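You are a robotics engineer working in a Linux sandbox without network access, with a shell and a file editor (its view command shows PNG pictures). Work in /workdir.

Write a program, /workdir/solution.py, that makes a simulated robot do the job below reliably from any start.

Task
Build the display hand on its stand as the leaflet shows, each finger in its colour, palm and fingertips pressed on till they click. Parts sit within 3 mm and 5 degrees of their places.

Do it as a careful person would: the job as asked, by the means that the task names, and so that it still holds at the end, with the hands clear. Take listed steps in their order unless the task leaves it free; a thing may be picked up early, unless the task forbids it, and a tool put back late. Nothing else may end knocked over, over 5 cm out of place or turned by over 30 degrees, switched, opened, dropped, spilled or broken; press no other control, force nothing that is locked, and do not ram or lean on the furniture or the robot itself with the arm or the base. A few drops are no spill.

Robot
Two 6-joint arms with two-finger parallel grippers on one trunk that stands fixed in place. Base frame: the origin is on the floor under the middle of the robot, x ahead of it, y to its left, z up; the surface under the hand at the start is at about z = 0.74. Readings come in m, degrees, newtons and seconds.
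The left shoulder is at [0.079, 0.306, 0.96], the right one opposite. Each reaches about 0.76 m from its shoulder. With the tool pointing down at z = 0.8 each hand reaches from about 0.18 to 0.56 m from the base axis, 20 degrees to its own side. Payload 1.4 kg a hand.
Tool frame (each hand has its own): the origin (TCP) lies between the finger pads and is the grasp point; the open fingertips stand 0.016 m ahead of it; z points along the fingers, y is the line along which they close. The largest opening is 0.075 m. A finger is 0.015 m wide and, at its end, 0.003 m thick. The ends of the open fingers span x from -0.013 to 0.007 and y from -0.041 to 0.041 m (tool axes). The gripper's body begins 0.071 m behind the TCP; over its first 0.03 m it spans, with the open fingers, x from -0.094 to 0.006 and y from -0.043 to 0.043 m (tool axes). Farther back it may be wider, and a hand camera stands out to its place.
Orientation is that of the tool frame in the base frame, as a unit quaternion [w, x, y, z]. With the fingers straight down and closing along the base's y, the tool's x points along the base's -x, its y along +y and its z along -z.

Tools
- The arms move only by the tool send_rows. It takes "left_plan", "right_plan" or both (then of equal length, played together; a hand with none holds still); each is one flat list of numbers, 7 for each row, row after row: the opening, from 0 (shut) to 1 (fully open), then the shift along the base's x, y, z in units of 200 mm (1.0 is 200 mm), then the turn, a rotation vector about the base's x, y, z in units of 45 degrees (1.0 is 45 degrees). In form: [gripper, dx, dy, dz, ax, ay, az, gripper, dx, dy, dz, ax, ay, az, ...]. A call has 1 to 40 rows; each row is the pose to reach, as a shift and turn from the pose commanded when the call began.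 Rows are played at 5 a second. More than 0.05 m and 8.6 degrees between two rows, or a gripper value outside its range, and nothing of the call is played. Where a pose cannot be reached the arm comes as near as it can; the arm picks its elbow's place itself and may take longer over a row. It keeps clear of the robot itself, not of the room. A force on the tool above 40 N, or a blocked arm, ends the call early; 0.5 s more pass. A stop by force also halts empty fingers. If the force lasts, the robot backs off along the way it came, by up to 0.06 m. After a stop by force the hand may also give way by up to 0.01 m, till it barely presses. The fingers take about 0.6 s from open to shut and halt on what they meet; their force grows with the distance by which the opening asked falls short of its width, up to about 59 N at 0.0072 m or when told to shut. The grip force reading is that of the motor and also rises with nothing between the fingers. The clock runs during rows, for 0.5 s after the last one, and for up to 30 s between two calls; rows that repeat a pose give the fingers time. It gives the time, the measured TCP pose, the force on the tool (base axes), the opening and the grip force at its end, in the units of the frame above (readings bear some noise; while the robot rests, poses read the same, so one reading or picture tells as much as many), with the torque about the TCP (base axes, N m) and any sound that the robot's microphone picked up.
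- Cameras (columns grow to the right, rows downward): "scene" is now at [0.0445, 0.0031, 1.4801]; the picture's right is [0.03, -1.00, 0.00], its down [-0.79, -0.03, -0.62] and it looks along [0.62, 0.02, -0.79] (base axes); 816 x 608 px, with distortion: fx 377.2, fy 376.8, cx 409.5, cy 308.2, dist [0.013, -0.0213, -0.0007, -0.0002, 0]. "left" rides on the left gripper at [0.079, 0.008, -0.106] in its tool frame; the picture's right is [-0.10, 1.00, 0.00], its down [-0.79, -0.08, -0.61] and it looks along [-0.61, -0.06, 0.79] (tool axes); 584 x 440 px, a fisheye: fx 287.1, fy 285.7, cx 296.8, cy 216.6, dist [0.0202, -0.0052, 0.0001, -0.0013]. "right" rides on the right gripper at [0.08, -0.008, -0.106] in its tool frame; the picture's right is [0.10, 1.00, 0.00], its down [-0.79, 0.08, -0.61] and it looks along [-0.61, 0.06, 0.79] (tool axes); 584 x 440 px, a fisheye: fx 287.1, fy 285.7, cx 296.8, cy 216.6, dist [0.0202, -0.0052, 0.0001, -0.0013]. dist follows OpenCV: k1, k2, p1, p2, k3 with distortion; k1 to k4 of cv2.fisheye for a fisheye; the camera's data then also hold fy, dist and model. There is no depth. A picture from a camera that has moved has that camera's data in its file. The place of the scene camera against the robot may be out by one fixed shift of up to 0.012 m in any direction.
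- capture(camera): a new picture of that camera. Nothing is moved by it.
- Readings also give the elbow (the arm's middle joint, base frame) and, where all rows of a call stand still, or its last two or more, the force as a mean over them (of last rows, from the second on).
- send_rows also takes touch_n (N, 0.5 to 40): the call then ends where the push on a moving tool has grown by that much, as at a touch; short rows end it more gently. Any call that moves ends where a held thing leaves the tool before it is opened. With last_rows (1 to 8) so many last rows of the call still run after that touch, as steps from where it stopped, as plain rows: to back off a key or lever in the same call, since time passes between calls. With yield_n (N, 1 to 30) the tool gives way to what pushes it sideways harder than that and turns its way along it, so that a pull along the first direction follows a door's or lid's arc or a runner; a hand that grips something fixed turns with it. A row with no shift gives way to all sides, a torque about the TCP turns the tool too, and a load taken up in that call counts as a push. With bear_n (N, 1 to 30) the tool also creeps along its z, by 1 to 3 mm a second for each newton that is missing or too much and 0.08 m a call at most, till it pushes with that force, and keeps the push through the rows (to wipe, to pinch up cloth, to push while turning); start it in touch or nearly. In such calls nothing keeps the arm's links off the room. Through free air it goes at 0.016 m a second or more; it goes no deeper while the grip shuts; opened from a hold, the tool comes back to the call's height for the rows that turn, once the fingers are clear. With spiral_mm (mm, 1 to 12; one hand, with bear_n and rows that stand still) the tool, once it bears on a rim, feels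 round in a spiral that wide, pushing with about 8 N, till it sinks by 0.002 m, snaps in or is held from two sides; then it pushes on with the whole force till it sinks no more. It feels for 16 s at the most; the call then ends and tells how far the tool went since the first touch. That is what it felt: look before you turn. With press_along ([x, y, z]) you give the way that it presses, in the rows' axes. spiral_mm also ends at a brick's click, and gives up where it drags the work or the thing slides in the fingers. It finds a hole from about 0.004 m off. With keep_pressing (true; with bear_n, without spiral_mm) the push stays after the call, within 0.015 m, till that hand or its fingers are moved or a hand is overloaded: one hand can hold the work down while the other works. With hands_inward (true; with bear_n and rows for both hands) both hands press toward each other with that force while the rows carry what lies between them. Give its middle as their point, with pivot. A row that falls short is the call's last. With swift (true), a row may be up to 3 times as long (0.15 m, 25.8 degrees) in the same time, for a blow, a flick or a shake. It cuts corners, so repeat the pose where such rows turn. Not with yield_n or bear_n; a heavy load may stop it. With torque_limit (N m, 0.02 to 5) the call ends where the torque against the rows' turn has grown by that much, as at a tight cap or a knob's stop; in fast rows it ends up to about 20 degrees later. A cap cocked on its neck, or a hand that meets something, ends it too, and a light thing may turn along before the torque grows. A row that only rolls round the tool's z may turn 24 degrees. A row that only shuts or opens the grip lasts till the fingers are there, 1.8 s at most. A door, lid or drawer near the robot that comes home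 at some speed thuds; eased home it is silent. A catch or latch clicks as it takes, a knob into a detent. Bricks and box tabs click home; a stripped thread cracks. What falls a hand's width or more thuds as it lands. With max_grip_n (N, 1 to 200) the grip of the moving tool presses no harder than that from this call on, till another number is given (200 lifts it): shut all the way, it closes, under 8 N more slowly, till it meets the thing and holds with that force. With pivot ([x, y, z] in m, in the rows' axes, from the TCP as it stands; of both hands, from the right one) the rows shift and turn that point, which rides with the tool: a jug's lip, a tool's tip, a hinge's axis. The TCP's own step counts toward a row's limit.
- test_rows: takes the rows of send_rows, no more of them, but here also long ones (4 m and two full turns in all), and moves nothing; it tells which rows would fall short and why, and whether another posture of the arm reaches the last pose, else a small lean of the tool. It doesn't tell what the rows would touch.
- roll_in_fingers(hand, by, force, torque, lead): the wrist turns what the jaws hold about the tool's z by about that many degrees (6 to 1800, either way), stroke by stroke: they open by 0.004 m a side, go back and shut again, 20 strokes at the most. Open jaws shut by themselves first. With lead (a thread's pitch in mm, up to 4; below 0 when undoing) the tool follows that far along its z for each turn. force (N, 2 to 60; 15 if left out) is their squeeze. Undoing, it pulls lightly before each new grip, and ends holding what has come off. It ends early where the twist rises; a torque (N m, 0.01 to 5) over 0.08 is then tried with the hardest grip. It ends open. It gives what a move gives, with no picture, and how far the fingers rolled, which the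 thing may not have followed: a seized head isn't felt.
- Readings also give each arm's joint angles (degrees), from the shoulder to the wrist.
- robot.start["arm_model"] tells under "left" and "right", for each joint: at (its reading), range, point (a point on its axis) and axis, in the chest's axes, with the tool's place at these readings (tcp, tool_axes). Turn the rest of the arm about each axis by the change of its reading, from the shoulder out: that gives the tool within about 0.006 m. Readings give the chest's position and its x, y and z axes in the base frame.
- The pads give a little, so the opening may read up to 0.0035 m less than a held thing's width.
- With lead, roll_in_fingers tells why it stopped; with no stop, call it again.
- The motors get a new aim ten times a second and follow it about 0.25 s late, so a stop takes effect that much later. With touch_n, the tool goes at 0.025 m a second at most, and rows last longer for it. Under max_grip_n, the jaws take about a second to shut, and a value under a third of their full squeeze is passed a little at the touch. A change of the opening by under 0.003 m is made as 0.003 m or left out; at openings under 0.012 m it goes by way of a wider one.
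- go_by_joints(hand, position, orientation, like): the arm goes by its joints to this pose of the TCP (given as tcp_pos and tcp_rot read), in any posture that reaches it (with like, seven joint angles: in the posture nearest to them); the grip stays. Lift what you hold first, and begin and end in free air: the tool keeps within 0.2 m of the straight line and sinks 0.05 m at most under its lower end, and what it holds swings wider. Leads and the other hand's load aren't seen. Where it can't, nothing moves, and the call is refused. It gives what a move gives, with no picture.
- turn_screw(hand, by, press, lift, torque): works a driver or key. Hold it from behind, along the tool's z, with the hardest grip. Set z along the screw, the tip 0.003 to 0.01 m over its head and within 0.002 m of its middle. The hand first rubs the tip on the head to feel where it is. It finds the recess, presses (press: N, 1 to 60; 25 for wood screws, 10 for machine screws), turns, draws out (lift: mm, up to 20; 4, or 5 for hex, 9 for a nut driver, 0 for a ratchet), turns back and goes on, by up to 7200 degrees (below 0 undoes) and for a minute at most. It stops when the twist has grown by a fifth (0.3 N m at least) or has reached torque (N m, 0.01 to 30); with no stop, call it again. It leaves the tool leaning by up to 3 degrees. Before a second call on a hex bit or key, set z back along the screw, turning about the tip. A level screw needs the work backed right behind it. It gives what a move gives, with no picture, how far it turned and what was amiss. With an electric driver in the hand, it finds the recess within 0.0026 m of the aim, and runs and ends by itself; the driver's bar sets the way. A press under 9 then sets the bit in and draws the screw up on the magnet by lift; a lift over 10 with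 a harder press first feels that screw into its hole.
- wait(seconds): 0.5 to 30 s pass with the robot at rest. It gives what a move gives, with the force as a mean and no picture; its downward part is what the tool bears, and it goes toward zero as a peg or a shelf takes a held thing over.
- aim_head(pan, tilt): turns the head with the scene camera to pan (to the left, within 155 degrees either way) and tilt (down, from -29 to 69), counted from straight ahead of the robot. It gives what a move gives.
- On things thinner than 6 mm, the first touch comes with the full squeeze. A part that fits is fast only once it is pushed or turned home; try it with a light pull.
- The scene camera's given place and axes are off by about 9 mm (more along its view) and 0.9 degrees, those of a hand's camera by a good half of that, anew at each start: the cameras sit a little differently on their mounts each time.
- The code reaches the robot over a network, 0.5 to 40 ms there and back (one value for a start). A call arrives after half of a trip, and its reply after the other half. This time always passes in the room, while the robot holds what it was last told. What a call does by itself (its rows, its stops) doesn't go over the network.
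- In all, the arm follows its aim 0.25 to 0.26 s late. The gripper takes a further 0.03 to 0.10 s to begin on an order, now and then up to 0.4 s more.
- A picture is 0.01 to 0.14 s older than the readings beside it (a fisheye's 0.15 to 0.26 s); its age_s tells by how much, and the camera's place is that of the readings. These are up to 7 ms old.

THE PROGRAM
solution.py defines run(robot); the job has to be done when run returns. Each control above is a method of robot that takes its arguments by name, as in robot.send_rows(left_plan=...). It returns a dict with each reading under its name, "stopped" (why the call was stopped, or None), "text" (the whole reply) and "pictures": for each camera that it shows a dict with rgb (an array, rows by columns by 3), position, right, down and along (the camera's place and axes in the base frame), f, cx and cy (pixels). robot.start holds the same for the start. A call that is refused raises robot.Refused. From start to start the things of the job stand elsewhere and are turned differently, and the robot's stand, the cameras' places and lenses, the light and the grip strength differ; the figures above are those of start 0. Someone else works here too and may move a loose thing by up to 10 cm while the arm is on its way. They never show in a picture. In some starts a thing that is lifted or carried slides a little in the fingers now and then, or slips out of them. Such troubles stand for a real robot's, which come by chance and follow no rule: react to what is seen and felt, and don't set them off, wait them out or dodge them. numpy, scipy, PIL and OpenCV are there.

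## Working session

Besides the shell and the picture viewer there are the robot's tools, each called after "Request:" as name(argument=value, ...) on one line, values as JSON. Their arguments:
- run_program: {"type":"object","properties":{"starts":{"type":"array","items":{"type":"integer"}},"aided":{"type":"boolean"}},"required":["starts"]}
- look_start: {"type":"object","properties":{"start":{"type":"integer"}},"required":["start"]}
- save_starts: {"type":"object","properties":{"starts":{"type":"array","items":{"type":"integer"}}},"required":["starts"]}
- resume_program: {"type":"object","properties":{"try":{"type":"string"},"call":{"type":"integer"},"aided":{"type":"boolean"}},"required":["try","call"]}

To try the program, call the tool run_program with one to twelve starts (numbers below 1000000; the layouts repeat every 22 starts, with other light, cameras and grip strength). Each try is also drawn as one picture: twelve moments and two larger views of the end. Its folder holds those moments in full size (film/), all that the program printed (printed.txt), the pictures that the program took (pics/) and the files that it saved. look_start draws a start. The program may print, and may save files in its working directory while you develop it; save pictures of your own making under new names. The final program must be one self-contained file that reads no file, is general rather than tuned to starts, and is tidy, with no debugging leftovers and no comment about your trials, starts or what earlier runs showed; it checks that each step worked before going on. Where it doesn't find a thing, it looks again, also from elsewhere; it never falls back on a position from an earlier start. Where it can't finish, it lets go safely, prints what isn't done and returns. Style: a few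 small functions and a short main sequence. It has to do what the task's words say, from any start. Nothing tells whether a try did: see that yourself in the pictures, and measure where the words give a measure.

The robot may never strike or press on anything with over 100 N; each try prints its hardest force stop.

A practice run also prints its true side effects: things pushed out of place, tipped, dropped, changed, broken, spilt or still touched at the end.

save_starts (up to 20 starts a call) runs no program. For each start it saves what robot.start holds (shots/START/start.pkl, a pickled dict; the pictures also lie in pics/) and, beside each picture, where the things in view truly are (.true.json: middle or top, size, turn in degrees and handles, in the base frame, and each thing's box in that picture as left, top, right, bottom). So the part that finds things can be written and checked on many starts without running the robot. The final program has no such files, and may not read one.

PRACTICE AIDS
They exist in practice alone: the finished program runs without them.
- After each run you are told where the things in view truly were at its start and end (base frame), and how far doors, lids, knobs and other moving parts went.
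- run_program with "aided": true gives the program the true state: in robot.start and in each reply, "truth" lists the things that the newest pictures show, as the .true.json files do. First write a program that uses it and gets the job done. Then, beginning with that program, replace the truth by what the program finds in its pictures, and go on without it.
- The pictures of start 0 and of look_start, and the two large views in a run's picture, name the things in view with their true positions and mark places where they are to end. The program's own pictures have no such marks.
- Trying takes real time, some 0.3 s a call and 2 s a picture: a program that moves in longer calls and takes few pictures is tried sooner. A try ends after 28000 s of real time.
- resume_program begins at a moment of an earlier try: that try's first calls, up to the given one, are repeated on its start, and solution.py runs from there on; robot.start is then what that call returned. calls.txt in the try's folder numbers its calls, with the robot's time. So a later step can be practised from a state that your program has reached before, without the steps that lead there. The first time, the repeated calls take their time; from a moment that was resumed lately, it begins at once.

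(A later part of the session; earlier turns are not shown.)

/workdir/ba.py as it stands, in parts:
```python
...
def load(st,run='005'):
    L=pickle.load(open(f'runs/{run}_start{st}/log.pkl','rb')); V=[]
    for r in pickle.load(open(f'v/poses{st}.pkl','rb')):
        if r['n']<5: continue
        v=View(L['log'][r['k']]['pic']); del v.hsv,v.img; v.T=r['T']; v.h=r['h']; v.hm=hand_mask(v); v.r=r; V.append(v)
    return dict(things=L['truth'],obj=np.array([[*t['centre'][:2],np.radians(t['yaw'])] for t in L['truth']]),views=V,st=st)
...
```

```bash
cd /workdir && cat src/b_see.py
```

```text
# ---------------------------------------------------------------- pictures

WOOD = np.array([215.0, 160, 115])
GAMMA = 1.4
# colour: (range of hue, least saturation, how far outside the true outline its edge shows in px)
COLOURS = {"red": ((-12, 15), 0.68, 0), "orange": ((15, 30), 0.74, 0), "yellow": ((30, 52), 0.72, 0),
           "green": ((75, 135), 0.45, 0), "teal": ((155, 187), 0.45, -0.2), "blue": ((190, 222), 0.45, -0.22),
           "purple": ((255, 335), 0.38, 0), "white": (None, None, -0.1), "dark": (None, None, -0.15)}


def white_balance(rgb):
    """The gains that give the table's wood its standard colour."""
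    pixels = rgb[::3, ::3].reshape(-1, 3) + 1.0
    r, g, b = pixels.T
    wood = (r > 90) & (r > 1.08 * g) & (g > 1.02 * b) & (r < 1.9 * g) & (r < 3.2 * b) & (r > 1.3 * b) & (r < 254)
    return (WOOD / np.median(pixels[wood], 0) if wood.sum() > 500 else np.ones(3)).astype(np.float32)


def sample(image, uv):
    uv = uv.astype(np.float32)
    return cv2.remap(image, uv[..., 0], uv[..., 1], cv2.INTER_LINEAR, borderMode=cv2.BORDER_REPLICATE)


class Picture:
    """One picture with its lens. Points are given in the camera's axes."""

    def __init__(self, shot, gain):
        self.fisheye, self.k = shot["model"] == "fisheye", np.array(shot["dist"], float)
        self.focal, self.centre = np.array([shot["f"], shot["fy"]]), np.array([shot["cx"], shot["cy"]])
        self.size = np.array(shot["rgb"].shape[1::-1])
        self.rgb = shot["rgb"] * gain / np.float32(255)
        self.linear = self.rgb ** np.float32(GAMMA)
        self.hsv = cv2.split(cv2.cvtColor(cv2.GaussianBlur(self.rgb, (0, 0), 0.7), cv2.COLOR_RGB2HSV))
        self.masks = {}

    def pixels(self, X):
        k = self.k
        if self.fisheye:
            r = np.hypot(X[..., 0], X[..., 1]) + 1e-12
            angle = np.arctan2(r, X[..., 2])
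            a = np.minimum(angle ** 2, 1.8)
            scale = angle * (1 + a * (k[0] + a * (k[1] + a * (k[2] + a * k[3])))) / r
            return X[..., :2] * scale[..., None] * self.focal + self.centre
        m = X[..., :2] / X[..., 2:]
        a = np.minimum((m * m).sum(-1, keepdims=True), 2.2)
        skew = 2 * m * (m @ k[[3, 2]])[..., None] + a * k[[3, 2]]
        return (m * (1 + a * (k[0] + a * (k[1] + a * k[4]))) + skew) * self.focal + self.centre

    def rays(self, uv):
        m = (uv - self.centre) / self.focal
        for _ in range(5):
            r = np.linalg.norm(m, axis=-1, keepdims=True) + 1e-12
            ray = np.concatenate([m / r * np.sin(r), np.cos(r)] if self.fisheye else [m, np.ones_like(r)], -1)
            m = m + (uv - self.pixels(ray)) / self.focal
        return unit(ray)

    def slopes(self, X, normals):
        """How far the pixels of X move along their normals for each twist of the thing."""
        moved = self.pixels(X + 1e-5 * np.eye(3)[:, None]) - self.pixels(X)
        g = (moved * normals).sum(-1).T / 1e-5
        return np.hstack([g, np.cross(X, g)])

    def shows(self, uv):
        inside = ((uv > 5) & (uv < self.size - 6)).all(-1)
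        return inside & (np.linalg.norm(uv - self.centre, axis=-1) < (290 if self.fisheye else np.inf))

    def mask(self, colour):
        if colour not in self.masks:
            hue, saturation, value = self.hsv
            if colour == "dark":
                mask = (value < 0.45) & (saturation * value < 0.16)
            elif colour == "white":
                mask = (value > 0.42) * np.clip((0.42 - saturation) / 0.14, 0, 1)
            elif colour == "wood":
                mask = (hue > 12) & (hue < 42) & (saturation > 0.25) & (saturation < 0.72) & (value > 0.35)
            else:
                (low, high), least, _ = COLOURS[colour]
                mask = ((hue - low) % 360 < high - low) & (saturation > least) & (value > 0.2)
            self.masks[colour] = mask.astype(np.float32)
        return self.masks[colour]

    def blobs(self, colour):
        """The middle and the area of each patch of a colour."""
        mask = cv2.morphologyEx(self.mask(colour), cv2.MORPH_CLOSE, np.ones((3, 3)))
        outlines = cv2.findContours(mask.astype(np.uint8), cv2.RETR_LIST, cv2.CHAIN_APPROX_NONE)[0]
        moments = [cv2.moments(o) for o in outlines if cv2.contourArea(o, True) < -10]
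        return [(np.array([m["m10"], m["m01"]]) / m["m00"], m["m00"]) for m in moments]

    def outline(self, corners):
        """Points along the outline of a convex piece, their pixels and their outward normals."""
        ahead = unit(corners.mean(0))
        depth = corners @ ahead
        if depth.min() < 0.005 or ahead[2] < 0.3:
            return np.zeros((0, 3)), np.zeros((0, 2)), np.zeros((0, 2))
        right = unit(np.array([ahead[2], 0, -ahead[0]]))
        flat = corners @ np.array([right, np.cross(ahead, right)]).T / depth[:, None] * self.focal[0]
        start = cv2.convexHull(flat.astype(np.float32), returnPoints=False)[:, 0]
        end = np.roll(start, -1)
        run = np.r_[0, np.cumsum(np.linalg.norm(flat[end] - flat[start], axis=1) + 1e-9)]
        count = int(np.clip(run[-1] / 2.5, 20, 200))
        at = np.interp((np.arange(count) + 0.5) / count * run[-1], run, np.arange(len(run)))
        first, last = corners[start[at.astype(int)]], corners[end[at.astype(int)]]
        return self.along(first + (last - first) * (at % 1)[:, None], last - first)

    def along(self, X, tangents):
        uv = self.pixels(X)
        return X, uv, unit(self.pixels(X + 1e-4 * unit(tangents)) - uv)[:, ::-1] * (1, -1)

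    def match(self, colour, uv, normals, reach):
        """The shift at which an outline best holds a colour and has none of it outside, and how well."""
        step = max(1, reach / 14)
        shifts = np.mgrid[-reach:reach + 0.1:step, -reach:reach + 0.1:step].reshape(2, -1).T
        band = np.clip(np.ptp(uv, axis=0).max() / 12, 1.5, 3 + step) * normals
        at, mask = uv + shifts[:, None], self.mask(colour)
        scores = (sample(mask, at - band) - sample(mask, at + band)).mean(1)
        near = scores >= scores.max() - 0.03
        near &= np.linalg.norm(shifts - shifts[scores.argmax()], axis=1) <= 3 * step
        return scores.max(), shifts[near].mean(0)

    def edges(self, colour, uv, normals, reach):
        """How far out along each normal the edge of a colour lies; nan where there is none."""
        t = np.arange(-reach - 2, reach + 2.01, 0.5)
        line = uv[:, None] + normals[:, None] * t[:, None]
        profile, member = sample(self.linear, line), sample(self.mask(colour), line)
        inner = (profile * member[..., None]).sum((0, 1)) / (member.sum() + 1e-9)
        outer = profile[:, -2:].mean(1)
        contrast = unit(inner + 1e-9) * (colour != "dark") - outer / np.sqrt((outer ** 2).sum(1, keepdims=True) + 0.01)
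        level = (profile * unit(contrast + 1e-9)[:, None]).sum(2)
        fall = cv2.filter2D(level, -1, np.array([[1, 2, 2, 0, -2, -2, -1]]) / 5)[:, 3:-3]
        crests = fall[:, 1:-1] * (fall[:, 1:-1] >= np.maximum(fall[:, :-2], fall[:, 2:]))
        k = (crests * (1 - 0.4 * (t[4:-4] / (reach + 0.5)) ** 2)).argmax(1) + 1
        rows = np.arange(len(k))
        before, peak, after = fall[rows, k - 1], fall[rows, k], fall[rows, k + 1]
        offset = t[k + 3] + np.clip((before - after) / np.minimum(before - 2 * peak + after, -1e-9) / 4, -0.5, 0.5)
        held = sample(self.mask(colour), uv[:, None] + normals[:, None] * (offset[:, None] - (2, 3))[..., None]).max(1)
        sound = (crests[rows, k - 1] > 0.02) & (held > 0.4)
        return np.where(sound, offset - COLOURS[colour][2], np.nan)


# ---------------------------------------------------------------- the filter

class Belief:
    """Mean and covariance of the small corrections to all poses and to the arms' models."""

    def __init__(self):
        self.x, self.P = np.zeros(0), np.zeros((0, 0))

    def block(self, spread):
        first = len(self.x)
        self.x, self.P = np.pad(self.x, (0, len(spread))), np.pad(self.P, (0, len(spread)))
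        self.fade(slice(first, len(self.x)), 0, spread)
        return slice(first, len(self.x))

    def fade(self, block, keep, spread):
        """Keeps a share of what is known of a block and adds noise to it."""
        self.x[block] *= keep
        self.P[block] *= keep
        self.P[:, block] *= keep
        self.P[block, block] += np.diag(np.square(spread))

    def fuse(self, prior, H, b):
        """One Gauss-Newton step from a prior, with evidence H, b linearised at the present mean."""
        x, P = prior
        used = np.flatnonzero(np.diag(H))
        H = H[np.ix_(used, used)]
        gain = np.linalg.solve(np.eye(len(used)) + H @ P[np.ix_(used, used)], H @ P[used])
        P = P - P[:, used] @ gain
        self.P = (P + P.T) / 2
        self.x = x + self.P[:, used] @ (b[used] + H @ (self.x - x)[used])


class Node:
    """A frame that rides on a parent, or on the room; the filter corrects it about a pivot."""

    def __init__(self, belief):
        self.belief, self.block = belief, belief.block(np.zeros(6))
        self.parent, self.pivot, self.rest = None, np.eye(4), np.eye(4)

    def put(self, parent, T, spread, pivot=None):
        """Sets the frame anew in its parent's axes; spread is in mm and degrees."""
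        self.parent, self.pivot = parent, frame(T[:3, 3] if pivot is None else pivot)
        self.rest = inverse(self.pivot) @ T
        self.loosen(spread, keep=0)

    def loosen(self, spread, keep=1):
        self.belief.fade(self.block, keep, np.multiply(spread, [MM] * 3 + [DEG] * 3))

    def local(self):
        x = self.belief.x[self.block]
        return self.pivot @ frame(x[:3], turn(*x[3:])) @ self.rest

    def pose(self):
        return self.parent.pose() @ self.local() if self.parent else self.local()

    def twists(self):
        """The frame's twist in the room for each of the filter's corrections."""
        J = self.parent.twists() if self.parent else np.zeros((6, len(self.belief.x)))
        pivot = self.pivot @ frame(self.belief.x[self.block][:3])
        J[:, self.block] = adjoint(self.parent.pose() @ pivot if self.parent else pivot)
        return J


class ArmModel:
    """Where a tool truly is: its readings corrected for the base, joint offsets, flex, play and a passing rest."""
    FLEX = np.radians([0, 0.04, 0.02, 0.5, 0.7, 0])
    REST = np.radians([0.08, 0.06, 0.06, 0.12, 0.12, 0.15])

    def __init__(self, belief, hand, q):
        self.belief, self.hand, self.q, self.sides = belief, hand, q, np.zeros(6)
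        self.base = belief.block([10 * MM] * 3 + [1 * DEG] * 2)
        self.errors = belief.block(np.r_[[2 * DEG] * 6, np.radians([0, 0.08, 0.1, 0.3, 0.5, 0.5]), [0.15 * DEG] * 6, self.REST])
        self.moved_to(q)

    def moved_to(self, q):
        keep = 0.9 * np.exp(-np.linalg.norm(q - self.q) / 0.4)
        self.belief.fade(slice(self.errors.stop - 6, self.errors.stop), keep, self.REST * np.sqrt(1 - keep ** 2))
        self.q, self.torque, self.sides = q, gravity_torque(self.hand, q), self.sides_at(q)

    def came_from(self, q):
        """Notes the way by which the joints made the last stretch to their readings."""
        now, self.q = self.q, q
        self.q, self.sides = now, self.sides_at(now)

    def sides_at(self, q):
        """On which side of its play each joint lies: where gravity holds it, else behind its last motion."""
        trailing = np.clip(self.sides - (q - self.q) / (0.15 * DEG), -1, 1)
        return np.clip(trailing + gravity_torque(self.hand, q) / 0.08, -1, 1)

    def slack(self, torque, sides):
        offset, flex, play, rest = self.belief.x[self.errors].reshape(4, 6)
        return offset + (self.FLEX + flex) * torque + play * sides + rest

    def footing(self):
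        x, at = self.belief.x[self.base], shoulder(self.hand)
        return frame(at + x[:3], turn(*x[3:])) @ frame(-at)

    def pose(self):
        return self.footing() @ forward(self.hand, self.q + self.slack(self.torque, self.sides))[0]

    def twists(self):
        _, points, axes = forward(self.hand, self.q + self.slack(self.torque, self.sides))
        joints = adjoint(self.footing()) @ np.hstack([np.cross(points, axes), axes]).T
        J = np.zeros((6, len(self.belief.x)))
        J[:, self.base] = adjoint(frame(apply(self.footing(), shoulder(self.hand))))[:, :5]
        J[:, self.errors] = np.hstack([joints, joints * self.torque, joints * self.sides, joints])
        return J

    def readings_for(self, T, exact=True):
        """The joint readings at which the tool is truly at T; None beyond the arm's length."""
        q = joints_for(self.hand, inverse(self.footing()) @ T)
        if q is None or not exact:
            return None if q is None else q - self.slack(0, 0)
        torque = gravity_torque(self.hand, q)
        return q - self.slack(torque, self.sides_at(q - self.slack(torque, self.sides)))


class Thing(Node):
    """A part of the kit. Its frame lies under its middle, with z up as it stands in the finished hand."""

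    def __init__(self, belief, name, colour, solids):
        super().__init__(belief)
        self.name, self.colour, self.solids = name, colour, solids
        self.skin = np.vstack([solid.skin() for solid in solids])
        self.radius, self.height = solids[0].corners[:, 1].max(), solids[0].corners[:, 2].max()
        self.round = len(solids) == 1
        self.known = self.lost = False

    def middle(self):
        return apply(self.pose(), self.solids[0].middle)

    def resting_poses(self, fallen):
        """The ways it can lie on the table with its middle over the origin."""
        yaws = np.arange(0, 360, 15 if self.round else 6) * DEG
        turns = [np.eye(3)] if self.round else [turn(z=yaw) for yaw in yaws]
        if self.round and (fallen or self.colour == "blue"):
            turns += [turn(z=yaw) @ turn(y=np.pi / 2) for yaw in yaws]
        middle, corners = self.solids[0].middle, self.solids[0].corners
        return [frame(np.r_[-(R @ middle)[:2], TABLE - (corners @ R[2]).min()], R) for R in turns]

    def lay(self, T, spread=10):
        """Takes it to rest on the table at about T."""
        spins = not self.round or abs(T[2, 2]) < 0.5
        self.put(None, T, [spread, spread, 0.1, 0, 0, min(2 * spread, 10) * spins], apply(T, self.solids[0].middle))
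        self.known, self.lost = True, False


class Sight:
    """Finds the things in one picture and corrects the filter by their outlines."""

    def __init__(self, belief, things, picture, camera, screens):
        self.belief, self.things, self.picture, self.camera, self.screens = belief, things, picture, camera, screens
        self.fits, self.expected = {}, set()

    def solids_in_view(self):
        view = inverse(self.camera.pose())
        placed = [(thing, view @ thing.pose()) for thing in self.things if thing.known and not thing.lost]
        return [(thing, solid, T) for thing, T in placed for solid in thing.solids] + [(None, *s) for s in self.screens]

    def contour(self, thing, T, solids):
        """The unhidden part of a thing's outline at T, and what share of the whole that is."""
        pieces = [(s, self.picture.outline(apply(T, s.corners))) for s in thing.solids if not s.shiny]
        X, uv, normals = (np.vstack(column) for column in zip(*(piece for _, piece in pieces)))
        owner = np.concatenate([np.full(len(piece[0]), thing.solids.index(s)) for s, piece in pieces])
        seen, outer = self.picture.shows(uv), np.ones(len(uv), bool)
        if seen.any():
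            rays, depth = self.picture.rays(uv + 2 * normals), np.linalg.norm(X, axis=1)
            for index, solid in enumerate(thing.solids if not thing.round else []):
                outer &= (owner == index) | np.isinf(solid.entered_at(inverse(T)[:3, 3], rays @ T[:3, :3]))
            for other, solid, S in solids:
                middle = apply(S, solid.middle)
                if other is not thing and (middle @ middle - (rays @ middle).max() ** 2) < solid.reach ** 2:
                    entry = solid.entered_at(inverse(S)[:3, 3], rays @ S[:3, :3])
                    alike = thing.colour == (other.colour if other else "dark") or (thing.colour == "white" and solid.shiny)
                    seen &= entry > (1e3 if alike else depth + 1 * MM)
        seen &= outer
        return X[seen], uv[seen], normals[seen], seen.sum() / max(outer.sum(), 1)

    def relative(self, thing):
        view = inverse(self.camera.pose())
        return view @ thing.pose(), adjoint(view) @ (thing.twists() - self.camera.twists())

    def sight_roughly(self):
        """Looks for each thing, the largest first, as far around its place as the filter leaves open."""
        eye, found, solids = self.camera.pose()[:3, 3], [], self.solids_in_view()
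        known = [thing for thing in self.things if thing.known and not thing.lost]
        for thing in sorted(known, key=lambda t: np.linalg.norm(t.middle() - eye) / t.solids[0].reach):
            T, J = self.relative(thing)
            X, uv, normals, share = self.contour(thing, T, solids)
            if share < 0.3 or len(uv) < 12 or np.linalg.norm(T[:3, 3]) > (0.55 if self.picture.fisheye else 2):
                continue
            if share > 0.7:
                self.expected.add(thing)
            G = self.picture.slopes(np.tile(X.mean(0), (2, 1)), np.eye(2)) @ J
            doubt = np.sqrt(np.linalg.eigvalsh(G @ self.belief.P @ G.T)[1])
            score, shift = self.picture.match(thing.colour, uv, normals, np.clip(3.5 * doubt, 2, 60))
            if score > (0.55 if doubt > 3 else 0.4) and (share > 0.55 or doubt < 3):
                found.append(thing)
                if doubt > 1:
                    weight = (1 + 0.015 * np.ptp(uv, axis=0).max()) ** -2
                    self.belief.fuse((self.belief.x, self.belief.P), weight * G.T @ G, weight * G.T @ shift)
                    solids = self.solids_in_view()
        return found

    def evidence(self, colour, X, uv, normals, reach):
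        """What the edges near an outline say of its twist, allowing for an unknown blur and shift; and their fit."""
        offsets = self.picture.edges(colour, uv, normals, reach)
        weights = np.nan_to_num(1 / (1 + (offsets / (0.4 * reach)) ** 2) ** 2)
        A = np.hstack([self.picture.slopes(X, normals), normals, np.ones((len(X), 1))])
        weighted = A.T * weights / 0.5 ** 2
        H, b = weighted @ A + np.diag([0] * 6 + [0.2 ** -2] * 3), weighted @ np.nan_to_num(offsets)
        K = H[:6, 6:] @ np.linalg.inv(H[6:, 6:])
        return H[:6, :6] - K @ H[6:, :6], b[:6] - K @ b[6:], weights.mean()

    def sight_closely(self, things, prior, reaches=(5, 3, 2, 2)):
        for reach in reaches:
            H, b, solids, self.fits = np.zeros_like(prior[1]), np.zeros_like(prior[0]), self.solids_in_view(), {}
            for thing in things:
                T, J = self.relative(thing)
                X, uv, normals, _ = self.contour(thing, T, solids)
                if len(uv) >= 10:
                    Ht, bt, self.fits[thing] = self.evidence(thing.colour, X, uv, normals, reach)
                    H, b = H + J.T @ Ht @ J, b + J.T @ bt
            self.belief.fuse(prior, H, b)

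    def try_pose(self, thing, T, solids):
        """Slides and spins a pose on the table till its outline lies on the picture's edges."""
        view = inverse(self.camera.pose())
        for reach in (4, 3, 2, 2):
            X, uv, normals, share = self.contour(thing, view @ T, solids)
            if share < 0.55 or len(uv) < 10:
                return 0, T
            H, b, fit = self.evidence(thing.colour, X, uv, normals, reach)
            pivot = frame(apply(T, thing.solids[0].middle))
            J = adjoint(view @ pivot)[:, [0, 1, 2, 5]]
            x = np.linalg.solve(J.T @ H @ J + np.diag([1e4, 1e4, 1e5, 30]), J.T @ b)
            T = pivot @ frame(x[:3], turn(z=x[3])) @ inverse(pivot) @ T
        return fit if sample(self.picture.mask("wood"), uv[None] + 4 * normals).mean() > 0.4 else 0, T

    def candidates(self, thing, fallen):
        """(fit, pose) for each patch of its colour that could be this thing lying on the table."""
        camera, solids = self.camera.pose(), self.solids_in_view()
        rests, out = thing.resting_poses(fallen), []
        for middle, area in self.picture.blobs(thing.colour):
            ray = camera[:3, :3] @ self.picture.rays(middle)
            span = (TABLE + thing.height / 2 - camera[2, 3]) / min(ray[2], -1e-3)
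            spot, size = camera[:3, 3] + span * ray, thing.solids[0].reach / span * self.picture.focal[0]
            if not (0.25 < area / size ** 2 < 8 and 0.1 < spot[0] < 0.9 and abs(spot[1]) < 0.75):
                continue
            guesses = []
            for rest in rests:
                T = frame(np.r_[spot[:2], 0]) @ rest
                _, uv, normals, share = self.contour(thing, inverse(camera) @ T, [])
                if share > 0.55:
                    score, shift = self.picture.match(thing.colour, uv, normals, np.ceil(0.3 * size))
                    ray = camera[:3, :3] @ self.picture.rays(middle + shift)
                    moved = camera[:3, 3] + (spot[2] - camera[2, 3]) / ray[2] * ray
                    guesses.append((score, frame(moved - spot) @ T))
            guesses = sorted((g for g in guesses if g[0] > 0.4), key=lambda g: -g[0])[:6]
            out += sorted((self.try_pose(thing, T, solids) for _, T in guesses), key=lambda c: -c[0])[:1]
        return out

    def recover(self, missing, fallen):
        """Gives patches that nothing explains to the missing things that they fit best."""
        offers = [(fit, thing, T) for thing in missing for fit, T in self.candidates(thing, fallen) if fit > 0.55]
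        near = lambda thing, T: 0.1 * min(np.linalg.norm((thing.pose() - T)[:2, 3]), 0.2) / 0.2 * thing.known
        found = []
        for fit, thing, T in sorted(offers, key=lambda o: near(*o[1:]) - o[0]):
            spot = apply(T, thing.solids[0].middle)
            if thing not in found and all(np.linalg.norm(other.middle() - spot) > 0.75 * (other.radius + thing.radius)
                                          for other in self.things if other.known and not other.lost):
                T[2, 3] = TABLE - (thing.solids[0].corners @ T[2, :3]).min()
                thing.lay(T, 20)
                found.append(thing)
        return found

    def study(self, fallen=False):
        prior = self.belief.x.copy(), self.belief.P.copy()
        found = self.sight_roughly()
        self.sight_closely(found, prior)
        good = [thing for thing in found if self.fits.get(thing, 0) > 0.45]
        if len(good) < len(self.fits):
            self.sight_closely(good, prior, (2, 2))
        for thing in self.expected:
            thing.lost = thing not in good and thing.parent is None
        fits = self.fits
        missing = [thing for thing in self.things if thing.lost or not thing.known]
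        found = self.recover(missing, fallen)
        if found:
            self.sight_closely(found, (self.belief.x.copy(), self.belief.P.copy()), (3, 2))
            self.fits.update(fits)
        return self.fits

    def measure_mount(self, width):
        """Corrects a hand camera's place on its gripper by the outline of the two open fingers."""
        at = np.arange(0.1, len(FINGER) - 1, 0.125)
        steps = np.diff(FINGER, axis=0)[at.astype(int)]
        points = (FINGER[at.astype(int)] + steps * (at % 1)[:, None]) * MM + (0, width / 2, 0)
        points, steps = np.vstack([points, points * (1, -1, 1)]), np.vstack([-steps, steps * (1, -1, 1)])
        prior, view = (self.belief.x.copy(), self.belief.P.copy()), inverse(self.camera.local())
        X, _, normals = self.picture.along(apply(view, points), steps @ view[:3, :3].T)
        shifts = np.mgrid[-16:17:2, -16:17:2, -20:21:2].reshape(3, -1).T * MM
        uv = self.picture.pixels(X[::2] - (shifts @ view[:3, :3].T)[:, None])
        light = np.minimum(cv2.GaussianBlur(self.picture.hsv[2], (0, 0), 1.5), 0.6)
        scores = (sample(light, uv + 3 * normals[::2]) - sample(light, uv - 3 * normals[::2])).mean(1)
        self.belief.x[self.camera.block][:3] += shifts[(scores - 0.4 * np.linalg.norm(shifts, axis=1)).argmax()]
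        for reach in (5, 3, 2, 2):
            view = inverse(self.camera.local())
            H, b, fit = self.evidence("dark", *self.picture.along(apply(view, points), steps @ view[:3, :3].T), reach)
            J = adjoint(inverse(self.camera.pose())) @ (self.camera.parent.twists() - self.camera.twists())
            self.belief.fuse(prior, J.T @ H @ J, J.T @ b)
        return fit


def kit(belief):
    """All things of the job, by name."""
    things = [Thing(belief, "stand", "dark", STAND_SHAPE), Thing(belief, "cuff", "teal", CUFF_SHAPE),
              Thing(belief, "wrist ring", "dark", RING_SHAPE), Thing(belief, "palm", "white", PALM_SHAPE)]
    for colour, (_, _, lengths) in DIGITS.items():
        things += [Thing(belief, f"{kind} {colour} segment", colour, [bead(diameter, length, 2)])
                   for kind, diameter, length in zip(("long", "short"), (20.8, 19.05), lengths)]
    things += [Thing(belief, f"fingertip {n + 1}", "blue", TIP_SHAPE) for n in range(len(DIGITS))]
    return {thing.name: thing for thing in things}


def tool_reading(reading, hand):
    w, x, y, z = reading[hand + "_tcp_rot"]
    return frame(reading[hand + "_tcp_pos"], Rotation.from_quat([x, y, z, w]).as_matrix())


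def joint_reading(reading, hand):
    """The joint angles, sharpened by the finer reading of the tool's position."""
    sign = -SIDE[hand]
    q = np.radians(np.delete(reading[hand + "_joint angles"], 2) - (0, 0, 0, 0, 90, 0)) * (sign, 1, 1, 1, sign, sign)
    T, points, axes = forward(hand, q)
    J = np.cross(axes, T[:3, 3] - points).T
    return q + J.T @ np.linalg.solve(J @ J.T + 0.02 * np.eye(3), reading[hand + "_tcp_pos"] - T[:3, 3])


def camera_reading(shot):
    U, _, V = np.linalg.svd(np.array([shot["right"], shot["down"], shot["along"]]).T)
    return frame(shot["position"], U @ V)


class World:
    """All that is known of the things, the arms and the cameras."""

    def __init__(self, robot):
        self.robot, self.belief = robot, Belief()
        self.reading = start = robot.start
        shots = start["pictures"]
        self.things = kit(self.belief)
        self.gains = {name: white_balance(shot["rgb"]) for name, shot in shots.items()}
        self.cameras = {name: Node(self.belief) for name in shots}
        self.cameras["scene"].put(None, camera_reading(shots["scene"]), [10, 10, 10, 0.7, 0.7, 0.7])
        self.arms = {hand: ArmModel(self.belief, hand, joint_reading(start, hand)) for hand in SIDE}
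        for hand, arm in self.arms.items():
            mount = inverse(tool_reading(start, hand)) @ camera_reading(shots[hand])
            self.cameras[hand].put(arm, mount, [5, 5, 5, 0.3, 0.3, 0.3])
            self.sight(hand, shots[hand]).measure_mount(start[hand + "_width"])

    def take(self, reading):
        self.reading = reading
        for hand, arm in self.arms.items():
            q = joint_reading(reading, hand)
            if abs(q - arm.q).max() > 0.05 * DEG:
                arm.moved_to(q)

    def cloud(self, without=None):
        """Points all over the things that the arms have to keep clear of."""
        return np.vstack([np.zeros((0, 3))] + [apply(t.pose(), t.skin) for t in self.things.values() if t.known and t is not without])

    def look(self, name, fallen=False):
        return self.sight(name, self.robot.capture(camera=name)["pictures"][name]).study(fallen)

    def sight(self, name, shot):
        view = inverse(self.cameras[name].pose())
        screens = [(solid, view @ arm.pose() @ T) for hand, arm in self.arms.items()
                   for solid, T in finger_solids(self.reading[hand + "_width"])
                   + [(solid, np.eye(4)) for solid in GRIPPER_SOLIDS[:1 if hand == name else None]]]
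        return Sight(self.belief, list(self.things.values()), Picture(shot, self.gains[name]), self.cameras[name], screens)
```

```bash
cd /workdir && cat dev.py mk.sh dbg.py e1.py; ls; ls runs; ls shots/0 shots/0/pics
```

```text
# ---- development harness
import pickle,time,sys,traceback,os
def P(*a):
    with open('out.txt','a') as f: print(*a,file=f)
class Tap:
    def __init__(s,robot): s.r=robot; s.start=robot.start; s.Refused=robot.Refused; s.log=[('start',None,robot.start)]; s.n=0; s.truth=robot.start.get('truth'); s.real=0
    def __getattr__(s,name):
        def f(**kw):
            t=time.time(); r=getattr(s.r,name)(**kw); s.real+=time.time()-t; s.n+=1
            if 'truth' in r and r['truth']: s.truth=r['truth']
            s.log.append((name,kw,{k:({c:{a:b for a,b in p.items() if a!='rgb'} for c,p in v.items()} if k=='pictures' else v) for k,v in r.items()}))
            extra=[l for l in r['text'].split('\n') if l and not l.startswith(('t:','left_','right_','chest','head')) and 'joints allow' not in l]
            if name!='capture' and (extra or r['stopped']): P('  !',s.n,r['stopped'],extra)
            return r
        return f
LOOKS=[0]; VERB=[1]; TAP=[None]; SAVE=[True]
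_study=Sight.study
def study(s,*a,**k):
    arm=s.camera.parent; pre=arm.pose() if arm else None; held=[t for t in s.things if arm and t.parent is arm]; h0=[t.local() for t in held]
    f=_study(s,*a,**k); LOOKS[0]+=1; s.LAST=f; globals()['LAST']=s
    if SAVE[0]: os.makedirs('see',exist_ok=True); cv2.imwrite(f'see/{LOOKS[0]:03d}.jpg',draw(s),[1,85])
    if OBSERVE: collect(s,.3)
    if VERB[0]:
        d=inverse(pre)@arm.pose() if arm else np.eye(4); lost=[t.name for t in s.things if t.lost or not t.known]
        P(f'  look {LOOKS[0]} call {TAP[0].n}',arm.hand[0] if arm else 's',len(f),'min %.2f'%min(f.values(),default=0),'d %.1f %.2f'%(np.linalg.norm(d[:3,3])/MM,np.linalg.norm(rotvec(d))/DEG),
          *[f"held {f.get(t,0):.2f} d{(t.local()-T)[:3,3]/MM} {rotvec(t.local()@inverse(T))/DEG}" for t,T in zip(held,h0)],*(['lost',lost] if lost else []))
    return f
Sight.study=study; OBSERVE=False
def true_of(w,t):
    tr=TAP[0].truth
    if not tr: return None
    c=centre(t); kind={'stand':'hand stand'}.get(t.name,t.name.split()[-1] if 'tip' not in t.name else 'fingertip')
    o=[x for x in tr if kind in x['name']]
    if not o: return None
    return min(o,key=lambda x:np.linalg.norm(np.array(x['centre'])-c))
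def tell(w,*ts):
    for t in ts:
        x=true_of(w,t)
        if x: P('   true',t.name,np.array(x['centre'])*1000,'yaw',x['yaw'],'tilt',x['tilt'],'z',np.array(x['foot_top_z'])*1000,'| est-true',(centre(t)-x['centre'])*1000,'tilt %.1f'%(np.arccos(np.clip(t.pose()[2,2],-1,1))/DEG))
_run=globals().get('EXPERIMENT') or run
def run(robot):
    tap=TAP[0]=Tap(robot); t0=time.time()
    try: _run(tap)
    except Exception: P(traceback.format_exc()); print(traceback.format_exc()[-600:])
    P('real %.0f in calls %.0f calls %d looks %d'%(time.time()-t0,tap.real,tap.n,LOOKS[0])); pickle.dump(tap.log,open('log.pkl','wb'))
    if OBSERVE: pickle.dump({k:[(vars(o[0]),o[1].name,*o[2:]) for o in v] for k,v in OBS.items()},open('obs.pkl','wb'))
#!/bin/bash
# mk.sh [experiment.py]: builds the development solution.py
cd /workdir; cat src/*.py dbg.py shapefit.py $1 dev.py > solution.py; python3 -m py_compile solution.py
import pickle,time,sys
np.set_printoptions(precision=2,suppress=True,linewidth=200)
def draw(s,scale=1.5):
    im=cv2.resize(np.clip(s.picture.rgb[...,::-1]*255,0,255).astype(np.uint8),None,fx=scale,fy=scale,interpolation=cv2.INTER_CUBIC)
    so=s.solids_in_view()
    for t in s.things:
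        if not t.known: continue
        X,uv,n,sh=s.contour(t,s.relative(t)[0],so)
        c=(0,0,255) if t.lost else (0,255,255) if t in s.fits else (255,0,255)
        for u in uv: cv2.circle(im,tuple(map(int,np.round((u+.5)*scale-.5))),0,c,-1)
        if len(uv): cv2.putText(im,'%.2f'%s.fits.get(t,0),(int(uv[:,0].max()*scale)+2,int(uv[:,1].mean()*scale)),0,.35,c,1)
    return im
HCOL={.034:'long orange segment',.031:'long red segment',.018:'short red segment',.036:'long yellow segment',.022:'short yellow segment',.032:'long green segment',.019:'short green segment',.025:'long purple segment',.015:'short purple segment'}
def true_map(truth,w):
    out={}
    for t in truth:
        n=t['name']; c=np.array(t['centre'])
        if 'segment' in n: n=HCOL.get(t['size'][2])
        if n=='hand stand': n='stand'
        if n=='fingertip':
            c2=[x for x in w.things.values() if x.colour=='blue' and x.known]
            n=min(c2,key=lambda x:np.linalg.norm(x.middle()-c)).name if c2 else None
        if n in w.things: out[n]=t
    return out
def centre(t):
    P=np.vstack([s.corners for s in t.solids]); return apply(t.pose(),(P.min(0)+P.max(0))/2)
def compare(truth,w):
    m={n:t for n,t in true_map(truth,w).items() if w.things[n].known}
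    A=np.array([centre(w.things[n]) for n in m]); B=np.array([t['centre'] for t in m.values()])
    ok=np.linalg.norm(A-B-np.median(A-B,0),axis=1)<.025
    a,b=A[ok,:2]-A[ok,:2].mean(0),B[ok,:2]-B[ok,:2].mean(0); th=np.arctan2((a[:,0]*b[:,1]-a[:,1]*b[:,0]).sum(),(a*b).sum())
    G=frame(np.r_[B[ok,:2].mean(0),0],turn(z=th))@frame(np.r_[-A[ok,:2].mean(0),0]); e=(apply(G,A)-B)/MM; out={}
    for (n,t),x in zip(m.items(),e):
        T=G@w.things[n].pose(); y=None
        if n in('stand','palm'): y=wrap(heading(T[:3,0])-t['yaw']*DEG,np.pi if n=='stand' else 2*np.pi)/DEG
        if 'tip' in n: y=wrap(heading(T[:3,2])-t['yaw']*DEG)/DEG if abs(T[2,2])<.5 else 999
        out[n]=(x,y)
    return out,G
def zoom(s,t,scale=4,T=None,pad=14):
    X,uv,n,sh=s.contour(t,s.relative(t)[0] if T is None else T,s.solids_in_view()); o=s.picture.edges(t.colour,uv,n,2)
    a=np.maximum(uv.min(0)-pad,0).astype(int); b=(uv.max(0)+pad).astype(int)
    im=cv2.resize(np.clip(s.picture.rgb[a[1]:b[1],a[0]:b[0],::-1]**.7*255,0,255).astype(np.uint8),None,fx=scale,fy=scale,interpolation=cv2.INTER_CUBIC)
    P=lambda u:tuple(map(int,np.round((u-a+.5)*scale-.5)))
    for u,m,e in zip(uv,n,o):
        if np.isnan(e): cv2.circle(im,P(u),1,(0,0,255),-1)
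        else: cv2.line(im,P(u),P(u+m*e*5),(0,255,0)); cv2.circle(im,P(u),0,(255,255,255),-1)
    return im
def EXPERIMENT(robot):
    w=World(robot); a=Arm(robot,w,'right'); w.look('scene')
    q0=a.reach(frame((.5,-.35,.95),tool_axes(0,30*DEG))); a.travel(q0); a.aim=a.aim.copy(); base=a.aim.copy(); out=[]
    sg=np.array([1,1,-1,1,1,1])
    for d in [1,2,1.8,1.6,1.4,1.2,1,.8,.6,.4,.2,.4,.6,.8,1,1.2,1.4,1.6,1.8,2,1,0,1,2,0,2,2.5,3,3.1,3.2,3.3,3.4,3.5,8,3,3.5,4]:
        a.send([base+d*DEG*sg]); q=joint_reading(w.reading,'right'); P('%.1f'%d,(q-base)/DEG*sg,'gap',(a.aim-q)/DEG*sg)
        if d in(8,2.5): w.take(robot.wait(seconds=1)); q=joint_reading(w.reading,'right'); P('  w',(q-base)/DEG*sg)
__pycache__
ba.py
dbg.py
dev.py
e1.py
exp_head.py
kin.py
mk.sh
models.py
mont.py
pics
runs
shapefit.py
shots
solution.py
src
start0
t1.py
t10.py
t11.py
t12.py
t13.py
t14.py
t2.py
t3.py
t4.py
t5.py
t6.py
t7.py
t8.py
v
vis.py
003_start2
004_start0
005_start0
005_start13
005_start19
006_start0
007_start0
008_start0
009_start0
010_start0
shots/0:
pics
start.pkl

shots/0/pics:
000_left.json
000_left.png
000_left.true.json
000_right.json
000_right.png
000_right.true.json
000_scene.json
000_scene.png
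000_scene.true.json
```

View /workdir/start0/pics/000_scene.png

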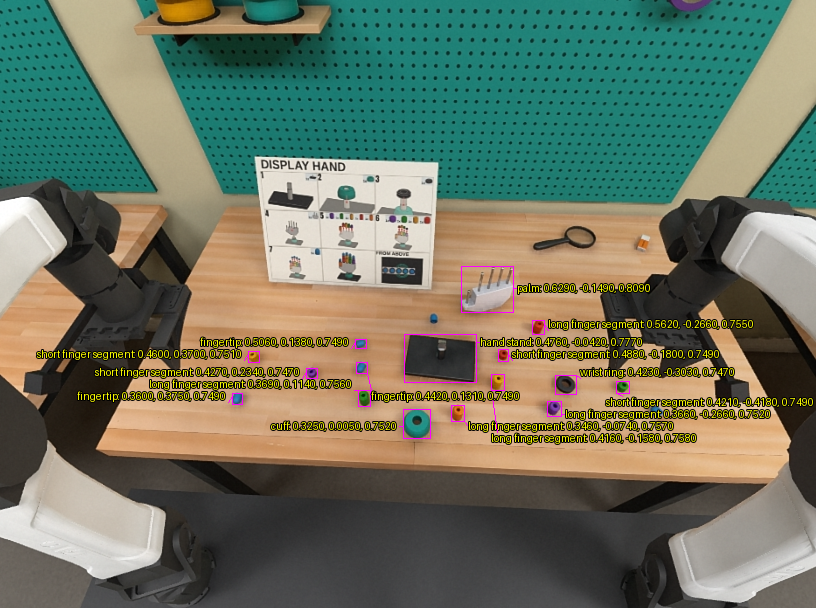

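```bash
cd /workdir && cat shots/0/pics/000_scene.true.json | python3 -c "
import json,sys
d=json.load(sys.stdin)
for t in (d if isinstance(d,list) else d.get('things',d)): print(t)
" | cut -c1-330; ls v | head -80; cat t13.py | head -40
```

```text
{'name': 'hand stand', 'centre': [0.476, -0.042, 0.777], 'size': [0.15, 0.1, 0.074], 'yaw': -95.0, 'tilt': 0, 'foot_top_z': [0.74, 0.814], 'box': [404, 334, 476, 382]}
{'name': 'cuff', 'centre': [0.325, 0.005, 0.752], 'size': [0.054, 0.054, 0.024], 'yaw': -53.0, 'tilt': 0, 'foot_top_z': [0.74, 0.764], 'box': [403, 409, 430, 438]}
{'name': 'wrist ring', 'centre': [0.423, -0.303, 0.747], 'size': [0.038, 0.038, 0.014], 'yaw': 41.0, 'tilt': 0, 'foot_top_z': [0.74, 0.754], 'box': [555, 375, 576, 394]}
{'name': 'long finger segment', 'centre': [0.346, -0.074, 0.757], 'size': [0.021, 0.021, 0.034], 'yaw': 131.0, 'tilt': 0, 'foot_top_z': [0.74, 0.774], 'box': [451, 405, 464, 421]}
{'name': 'long finger segment', 'centre': [0.562, -0.266, 0.755], 'size': [0.021, 0.021, 0.031], 'yaw': -97.0, 'tilt': 0, 'foot_top_z': [0.74, 0.771], 'box': [532, 320, 544, 334]}
{'name': 'short finger segment', 'centre': [0.488, -0.18, 0.749], 'size': [0.019, 0.019, 0.018], 'yaw': 12.0, 'tilt': 0, 'foot_top_z': [0.74, 0.758], 'box': [498, 349, 508, 361]}
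{'name': 'long finger segment', 'centre': [0.416, -0.158, 0.758], 'size': [0.021, 0.021, 0.036], 'yaw': -103.0, 'tilt': 0, 'foot_top_z': [0.74, 0.776], 'box': [491, 374, 504, 390]}
{'name': 'short finger segment', 'centre': [0.46, 0.37, 0.751], 'size': [0.019, 0.019, 0.022], 'yaw': -42.0, 'tilt': 0, 'foot_top_z': [0.74, 0.762], 'box': [248, 351, 259, 362]}
{'name': 'long finger segment', 'centre': [0.369, 0.114, 0.756], 'size': [0.021, 0.021, 0.032], 'yaw': -92.0, 'tilt': 0, 'foot_top_z': [0.74, 0.772], 'box': [358, 390, 370, 406]}
{'name': 'short finger segment', 'centre': [0.421, -0.418, 0.749], 'size': [0.019, 0.019, 0.019], 'yaw': 13.0, 'tilt': 0, 'foot_top_z': [0.74, 0.759], 'box': [616, 381, 629, 393]}
{'name': 'long finger segment', 'centre': [0.366, -0.266, 0.752], 'size': [0.021, 0.021, 0.025], 'yaw': -19.0, 'tilt': 0, 'foot_top_z': [0.74, 0.765], 'box': [547, 401, 561, 416]}
{'name': 'short finger segment', 'centre': [0.427, 0.234, 0.747], 'size': [0.019, 0.019, 0.015], 'yaw': -82.0, 'tilt': 0, 'foot_top_z': [0.74, 0.755], 'box': [306, 368, 317, 378]}
{'name': 'palm', 'centre': [0.629, -0.149, 0.809], 'size': [0.119, 0.025, 0.138], 'yaw': -69.0, 'tilt': 0, 'foot_top_z': [0.74, 0.879], 'box': [461, 266, 513, 312]}
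{'name': 'fingertip', 'centre': [0.36, 0.375, 0.749], 'size': [0.018, 0.018, 0.021], 'yaw': -177.0, 'tilt': 90, 'foot_top_z': [0.74, 0.758], 'box': [232, 393, 242, 404]}
{'name': 'fingertip', 'centre': [0.506, 0.138, 0.749], 'size': [0.018, 0.018, 0.021], 'yaw': -61.0, 'tilt': 90, 'foot_top_z': [0.74, 0.758], 'box': [355, 339, 366, 348]}
{'name': 'fingertip', 'centre': [0.442, 0.131, 0.749], 'size': [0.018, 0.018, 0.021], 'yaw': 160.0, 'tilt': 90, 'foot_top_z': [0.74, 0.758], 'box': [356, 362, 367, 373]}
a.png
b.png
ba1.4.pkl
ba1.pkl
ba2.2.pkl
ba2.pkl
m0.png
m1.png
m2.png
m3.png
o.txt
poses0.pkl
poses13.pkl
poses19.pkl
exec(open('src/a_base.py').read()+open('src/b_see.py').read()+open('dbg.py').read())
for st in (0,13,19):
    D=pickle.load(open(f'runs/005_start{st}/log.pkl','rb'))['log'][1:]
    for h in SIDE:
        L=[e for e in D if e['cam']==h]; R=[];G=[];S=[];T=[];small=[]
        for a,e in zip(L,L[1:]):
            (p0,R0),(p1,R1)=a['cmd'],e['cmd']; qc=joints_for(h,frame(p1,R1)); qr=joints_for(h,tool_reading(e['read'],h))
            f=.93; qm=joints_for(h,frame(p0+(p1-p0)*f,turn(*(rotvec(R1@R0.T)*f))@R0)); v=(qc-qm)/DEG
            if np.linalg.norm(p1-p0)<.02: small.append(np.r_[(qc-joints_for(h,tool_reading(a['read'],h)))/DEG,(qc-qr)/DEG]); continue
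            _,P,A=forward(h,qr); W=np.r_[e['read'][h+'_wrist_force'],e['read'][h+'_ft_torque']]; tool=tool_reading(e['read'],h)[:3,3]
            T.append(np.hstack([np.cross(A,tool-P),A])@W); G.append((qc-qr)/DEG); S.append(v)
        G,S,T=map(np.array,(G,S,T)); out=[]
        for j in range(6):
            ok=abs(S[:,j])>.4; A=np.c_[np.sign(S[ok,j]),np.ones(ok.sum())]; x=np.linalg.lstsq(A,G[ok,j],rcond=None)[0]
            out.append('%.2f%+.2f(%.2f) K%.0f'%(*x,np.std(G[ok,j]-A@x),-np.polyfit(G[:,j]*DEG,T[:,j],1)[0]))
        print(st,h[0],' | '.join(out))
print(np.array(small))
```

```bash
cd /workdir && cat runs/010_start0/out.txt | cut -c1-120; cat shapefit.py | head -60
```

```text
  look 1 call 1 s 18 min 0.83 d 0.0 0.00
1.0 [0.79 0.56 0.63 0.74 0.67 0.63] gap [0.21 0.44 0.37 0.26 0.33 0.37]
2.0 [1.97 1.64 1.77 1.92 1.88 1.62] gap [0.03 0.36 0.23 0.08 0.12 0.38]
1.8 [1.88 1.65 1.75 1.83 1.87 1.53] gap [-0.08  0.15  0.05 -0.03 -0.07  0.27]
1.6 [1.78 1.64 1.76 1.83 1.77 1.53] gap [-0.18 -0.04 -0.16 -0.23 -0.17  0.07]
1.4 [1.67 1.55 1.36 1.43 1.77 1.53] gap [-0.27 -0.15  0.04 -0.03 -0.37 -0.13]
1.2 [1.53 1.58 1.35 1.42 1.75 1.43] gap [-0.33 -0.38 -0.15 -0.22 -0.55 -0.23]
1.0 [1.36 1.54 1.34 1.44 1.68 1.32] gap [-0.36 -0.54 -0.34 -0.44 -0.68 -0.32]
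0.8 [1.01 1.12 0.78 0.83 0.96 1.03] gap [-0.21 -0.32  0.02 -0.03 -0.16 -0.23]
0.6 [0.78 1.09 0.77 0.85 0.87 0.83] gap [-0.18 -0.49 -0.17 -0.25 -0.27 -0.23]
0.4 [0.66 1.1  0.79 0.83 0.78 0.72] gap [-0.26 -0.7  -0.39 -0.43 -0.38 -0.32]
0.2 [0.4  0.54 0.24 0.25 0.56 0.33] gap [-0.2  -0.34 -0.04 -0.05 -0.36 -0.13]
0.4 [0.47 0.52 0.14 0.16 0.57 0.33] gap [-0.07 -0.12  0.26  0.24 -0.17  0.07]
0.6 [0.6  0.57 0.19 0.29 0.57 0.33] gap [0.   0.03 0.41 0.31 0.03 0.27]
0.8 [0.7  0.6  0.23 0.38 0.67 0.43] gap [0.1  0.2  0.57 0.42 0.13 0.37]
1.0 [0.82 0.84 0.87 0.92 0.86 0.83] gap [0.18 0.16 0.13 0.08 0.14 0.17]
1.2 [0.96 0.86 0.87 0.91 0.88 0.92] gap [0.24 0.34 0.33 0.29 0.32 0.28]
1.4 [1.1  0.92 0.88 1.12 0.87 0.93] gap [0.3  0.48 0.52 0.28 0.53 0.47]
1.6 [1.57 1.19 1.08 1.24 1.58 1.42] gap [0.03 0.41 0.52 0.36 0.02 0.18]
1.8 [1.69 1.31 1.24 1.27 1.67 1.53] gap [0.11 0.49 0.56 0.53 0.13 0.27]
2.0 [1.82 1.63 1.55 1.75 1.66 1.73] gap [0.18 0.37 0.45 0.25 0.34 0.27]
1.0 [1.27 1.55 1.56 1.53 1.38 1.32] gap [-0.27 -0.55 -0.56 -0.53 -0.38 -0.32]
0.0 [0.27 0.43 0.34 0.46 0.68 0.23] gap [-0.27 -0.43 -0.34 -0.46 -0.68 -0.23]
1.0 [0.85 0.59 0.66 0.85 0.98 0.52] gap [0.15 0.41 0.34 0.15 0.02 0.48]
2.0 [1.86 1.6  1.47 1.55 1.68 1.72] gap [0.14 0.4  0.53 0.45 0.32 0.28]
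0.0 [ 0.17  0.35  0.08  0.11  0.38 -0.08] gap [-0.17 -0.35 -0.08 -0.11 -0.38  0.08]
2.0 [1.58 1.25 1.11 1.37 1.37 1.43] gap [0.42 0.75 0.89 0.63 0.63 0.57]
2.5 [2.41 2.23 2.17 2.13 2.36 2.13] gap [0.09 0.27 0.33 0.37 0.14 0.37]
  w [2.41 2.23 2.17 2.13 2.36 2.13]
3.0 [2.87 2.77 2.75 2.83 2.78 2.82] gap [0.13 0.23 0.25 0.17 0.22 0.18]
3.1 [2.87 2.77 2.75 2.83 2.78 2.82] gap [0.23 0.33 0.35 0.27 0.32 0.28]
3.2 [3.02 2.77 2.74 2.83 2.86 3.03] gap [0.18 0.43 0.46 0.37 0.34 0.17]
3.3 [3.09 2.89 2.87 2.85 2.87 3.13] gap [0.21 0.41 0.43 0.45 0.43 0.17]
3.4 [3.32 3.03 3.05 3.15 3.26 3.03] gap [0.08 0.37 0.35 0.25 0.14 0.37]
3.5 [3.42 3.15 3.06 3.13 3.26 3.13] gap [0.08 0.35 0.44 0.37 0.24 0.37]
8.0 [7.98 7.62 7.84 8.06 7.77 7.73] gap [ 0.02  0.38  0.16 -0.06  0.23  0.27]
  w [7.98 7.62 7.84 8.06 7.77 7.73]
3.0 [3.24 3.43 3.16 3.14 3.59 3.02] gap [-0.24 -0.43 -0.16 -0.14 -0.59 -0.02]
3.5 [3.49 3.54 3.54 3.55 3.57 3.23] gap [ 0.01 -0.04 -0.04 -0.05 -0.07  0.27]
4.0 [3.85 3.62 3.68 3.72 3.78 3.82] gap [0.15 0.38 0.32 0.28 0.22 0.18]
real 19 in calls 18 calls 41 looks 1
from scipy.spatial import cKDTree
def plate(a,b,h,c,c2): return Solid([(sx*(a-i),sy*(b-j),z) for sx in(1,-1) for sy in(1,-1) for z,i,j in((0,c2,c2),(c2,c2,0),(c2,0,c2),(h-c,c,0),(h-c,0,c),(h,c,c))])
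def palm(bl,br,r,rz,top,l,sh,tl,tz,th,c):
    def sl(o):
        o=np.array(o,float); n=unit(np.roll(o,-1,0)-o)[:,::-1]*(1,-1); m=np.roll(n,1,0); inner=o-c*(n+m)/(1+(n*m).sum(1))[:,None]
        return Solid([(x,s*y,z) for s in(1,-1) for P,y in((o,th/2-c),(inner,th/2)) for x,z in P])
    return [sl([(bl,0),(br,0),(r,rz),(r,top),(l,top),(l,rz)]),sl([(bl,0),(0,0),(0,sh),(tl,sh),(tl,tz)])]
PARAM={'stand':(lambda p,t:[plate(*p)],[75,50,12,1.5,1.5],[.15,.15,.3,2,2]),
 'cuff':(lambda p,t:[lathe([(p[0],0),(p[1],p[2]),(p[3],p[4]),(p[5],p[6]),(p[7],p[8])])],[26,27,3,26.8,10,25,18,22.6,24],[2,.3,1,1,1,1,1,2,.3]),
 'ring':(lambda p,t:[lathe([(p[0]-p[1],0),(p[0],p[2]),(p[0],p[3]-p[2]),(p[0]-p[1],p[3])])],[19,2.8,2.8,14],[.25,2,2,.3]),
 'long':(lambda p,t:[bead(p[0],t.height/MM+p[2],p[1])],[20.7,2,0],[.4,1,.2]),
 'short':(lambda p,t:[bead(p[0],t.height/MM+p[2],p[1])],[19,2,0],[.4,1,.2]),
 'fingertip':(lambda p,t:[lathe([(p[0]-p[1],0),(p[0],p[1]),(p[0],p[2]),(p[3],16),(p[4],19),(p[5],p[6])])],[9,.5,12,8,5.8,3,21],[.25,1,2,1,1,1,.3]),
 'palm':(lambda p,t:palm(*p),[-27.4,27.4,47.5,26.6,69,-46.1,35,-71.2,26,24.3,.7],[1,1,.3,2,1,1,1,1,2,1,1])}
OBS={}
def collect(s,far=.4):
    so=s.solids_in_view()
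    for t,f in s.fits.items():
        T,J=s.relative(t)
        if f<.5 or np.linalg.norm(T[:3,3])>far or not s.picture.fisheye: continue
        X,uv,n,sh=s.contour(t,T,so)
        if len(uv)<20: continue
        o=s.picture.edges(t.colour,uv,n,2)+COLOURS[t.colour][2]; ok=np.isfinite(o)
        k=t.name.replace('wrist ','').split()[0]; L=Picture.__new__(Picture); L.__dict__.update({a:getattr(s.picture,a) for a in('fisheye','k','focal','centre','size')})
        c=adjoint(frame(apply(T,t.solids[0].middle))); C=4*J@s.belief.P@J.T+c@np.diag([.0003**2]*3+[.003**2]*3)@c.T
        OBS.setdefault(k,[]).append((L,t,T,(uv+n*o[:,None])[ok],n[ok],s.picture.slopes(X[ok],n[ok]),C))
def dist(pic,solids,T,m,n):
    best=None
    for s in solids:
        P=apply(T,s.corners); X,uv,nn=pic.outline(P)
        if not len(uv): continue
        d,i=cKDTree(np.c_[uv,nn*6]).query(np.c_[m,n*6]); e=((m-uv[i])*nn[i]).sum(1)
        best=(d,e) if best is None else (np.minimum(d,best[0]),np.where(d<best[0],e,best[1]))
    return best[1]
def fit(k):
    f,p0,sg=PARAM[k]; p=np.array(p0,float); cols=sorted({o[1].colour for o in OBS[k]}); N=len(p); bias=np.zeros(len(cols)); obs=OBS[k][::max(1,len(OBS[k])//200)]
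    for it in range(3):
        H=np.diag(np.r_[1/np.square(sg),np.full(len(cols),1/.4**2)]); b=H@np.r_[p0-p,-bias]; R=[]; cache={}
        for pic,t,T,m,n,A,C in obs:
            if t.name not in cache: cache[t.name]=[f(p+d*.15,t) for d in np.vstack([np.zeros(N),np.eye(N)])]
            E=np.array([dist(pic,s,T,m,n) for s in cache[t.name]]); e=E[0]-bias[cols.index(t.colour)]; J=np.c_[np.clip(-(E[1:]-E[0]).T/.15,-5,5),np.tile(np.array(cols)==t.colour,(len(e),1))]
            B=np.c_[A,n,np.ones(len(e))]; Q=np.zeros((9,9)); Q[:6,:6]=np.linalg.inv(C); Q[6:,6:]=np.eye(3)/.12**2; r=e
            for _ in range(3): w=1/(1+(r/.6)**2)**2/.5**2; G=np.linalg.inv(B.T@(B*w[:,None])+Q); r=e-B@G@B.T@(w*e)
            W=np.diag(w)-(B*w[:,None])@G@(B*w[:,None]).T; H+=J.T@W@J; b+=J.T@W@e; R.append(r)
        x=np.linalg.solve(H,b); p+=x[:N]; bias+=x[N:]
    print(k,len(obs),'res %.2f'%(1.48*np.median(abs(np.concatenate(R)))),p.round(2).tolist(),'+-',np.sqrt(np.diag(np.linalg.inv(H)))[:N],dict(zip(cols,bias.round(2).tolist())))
```

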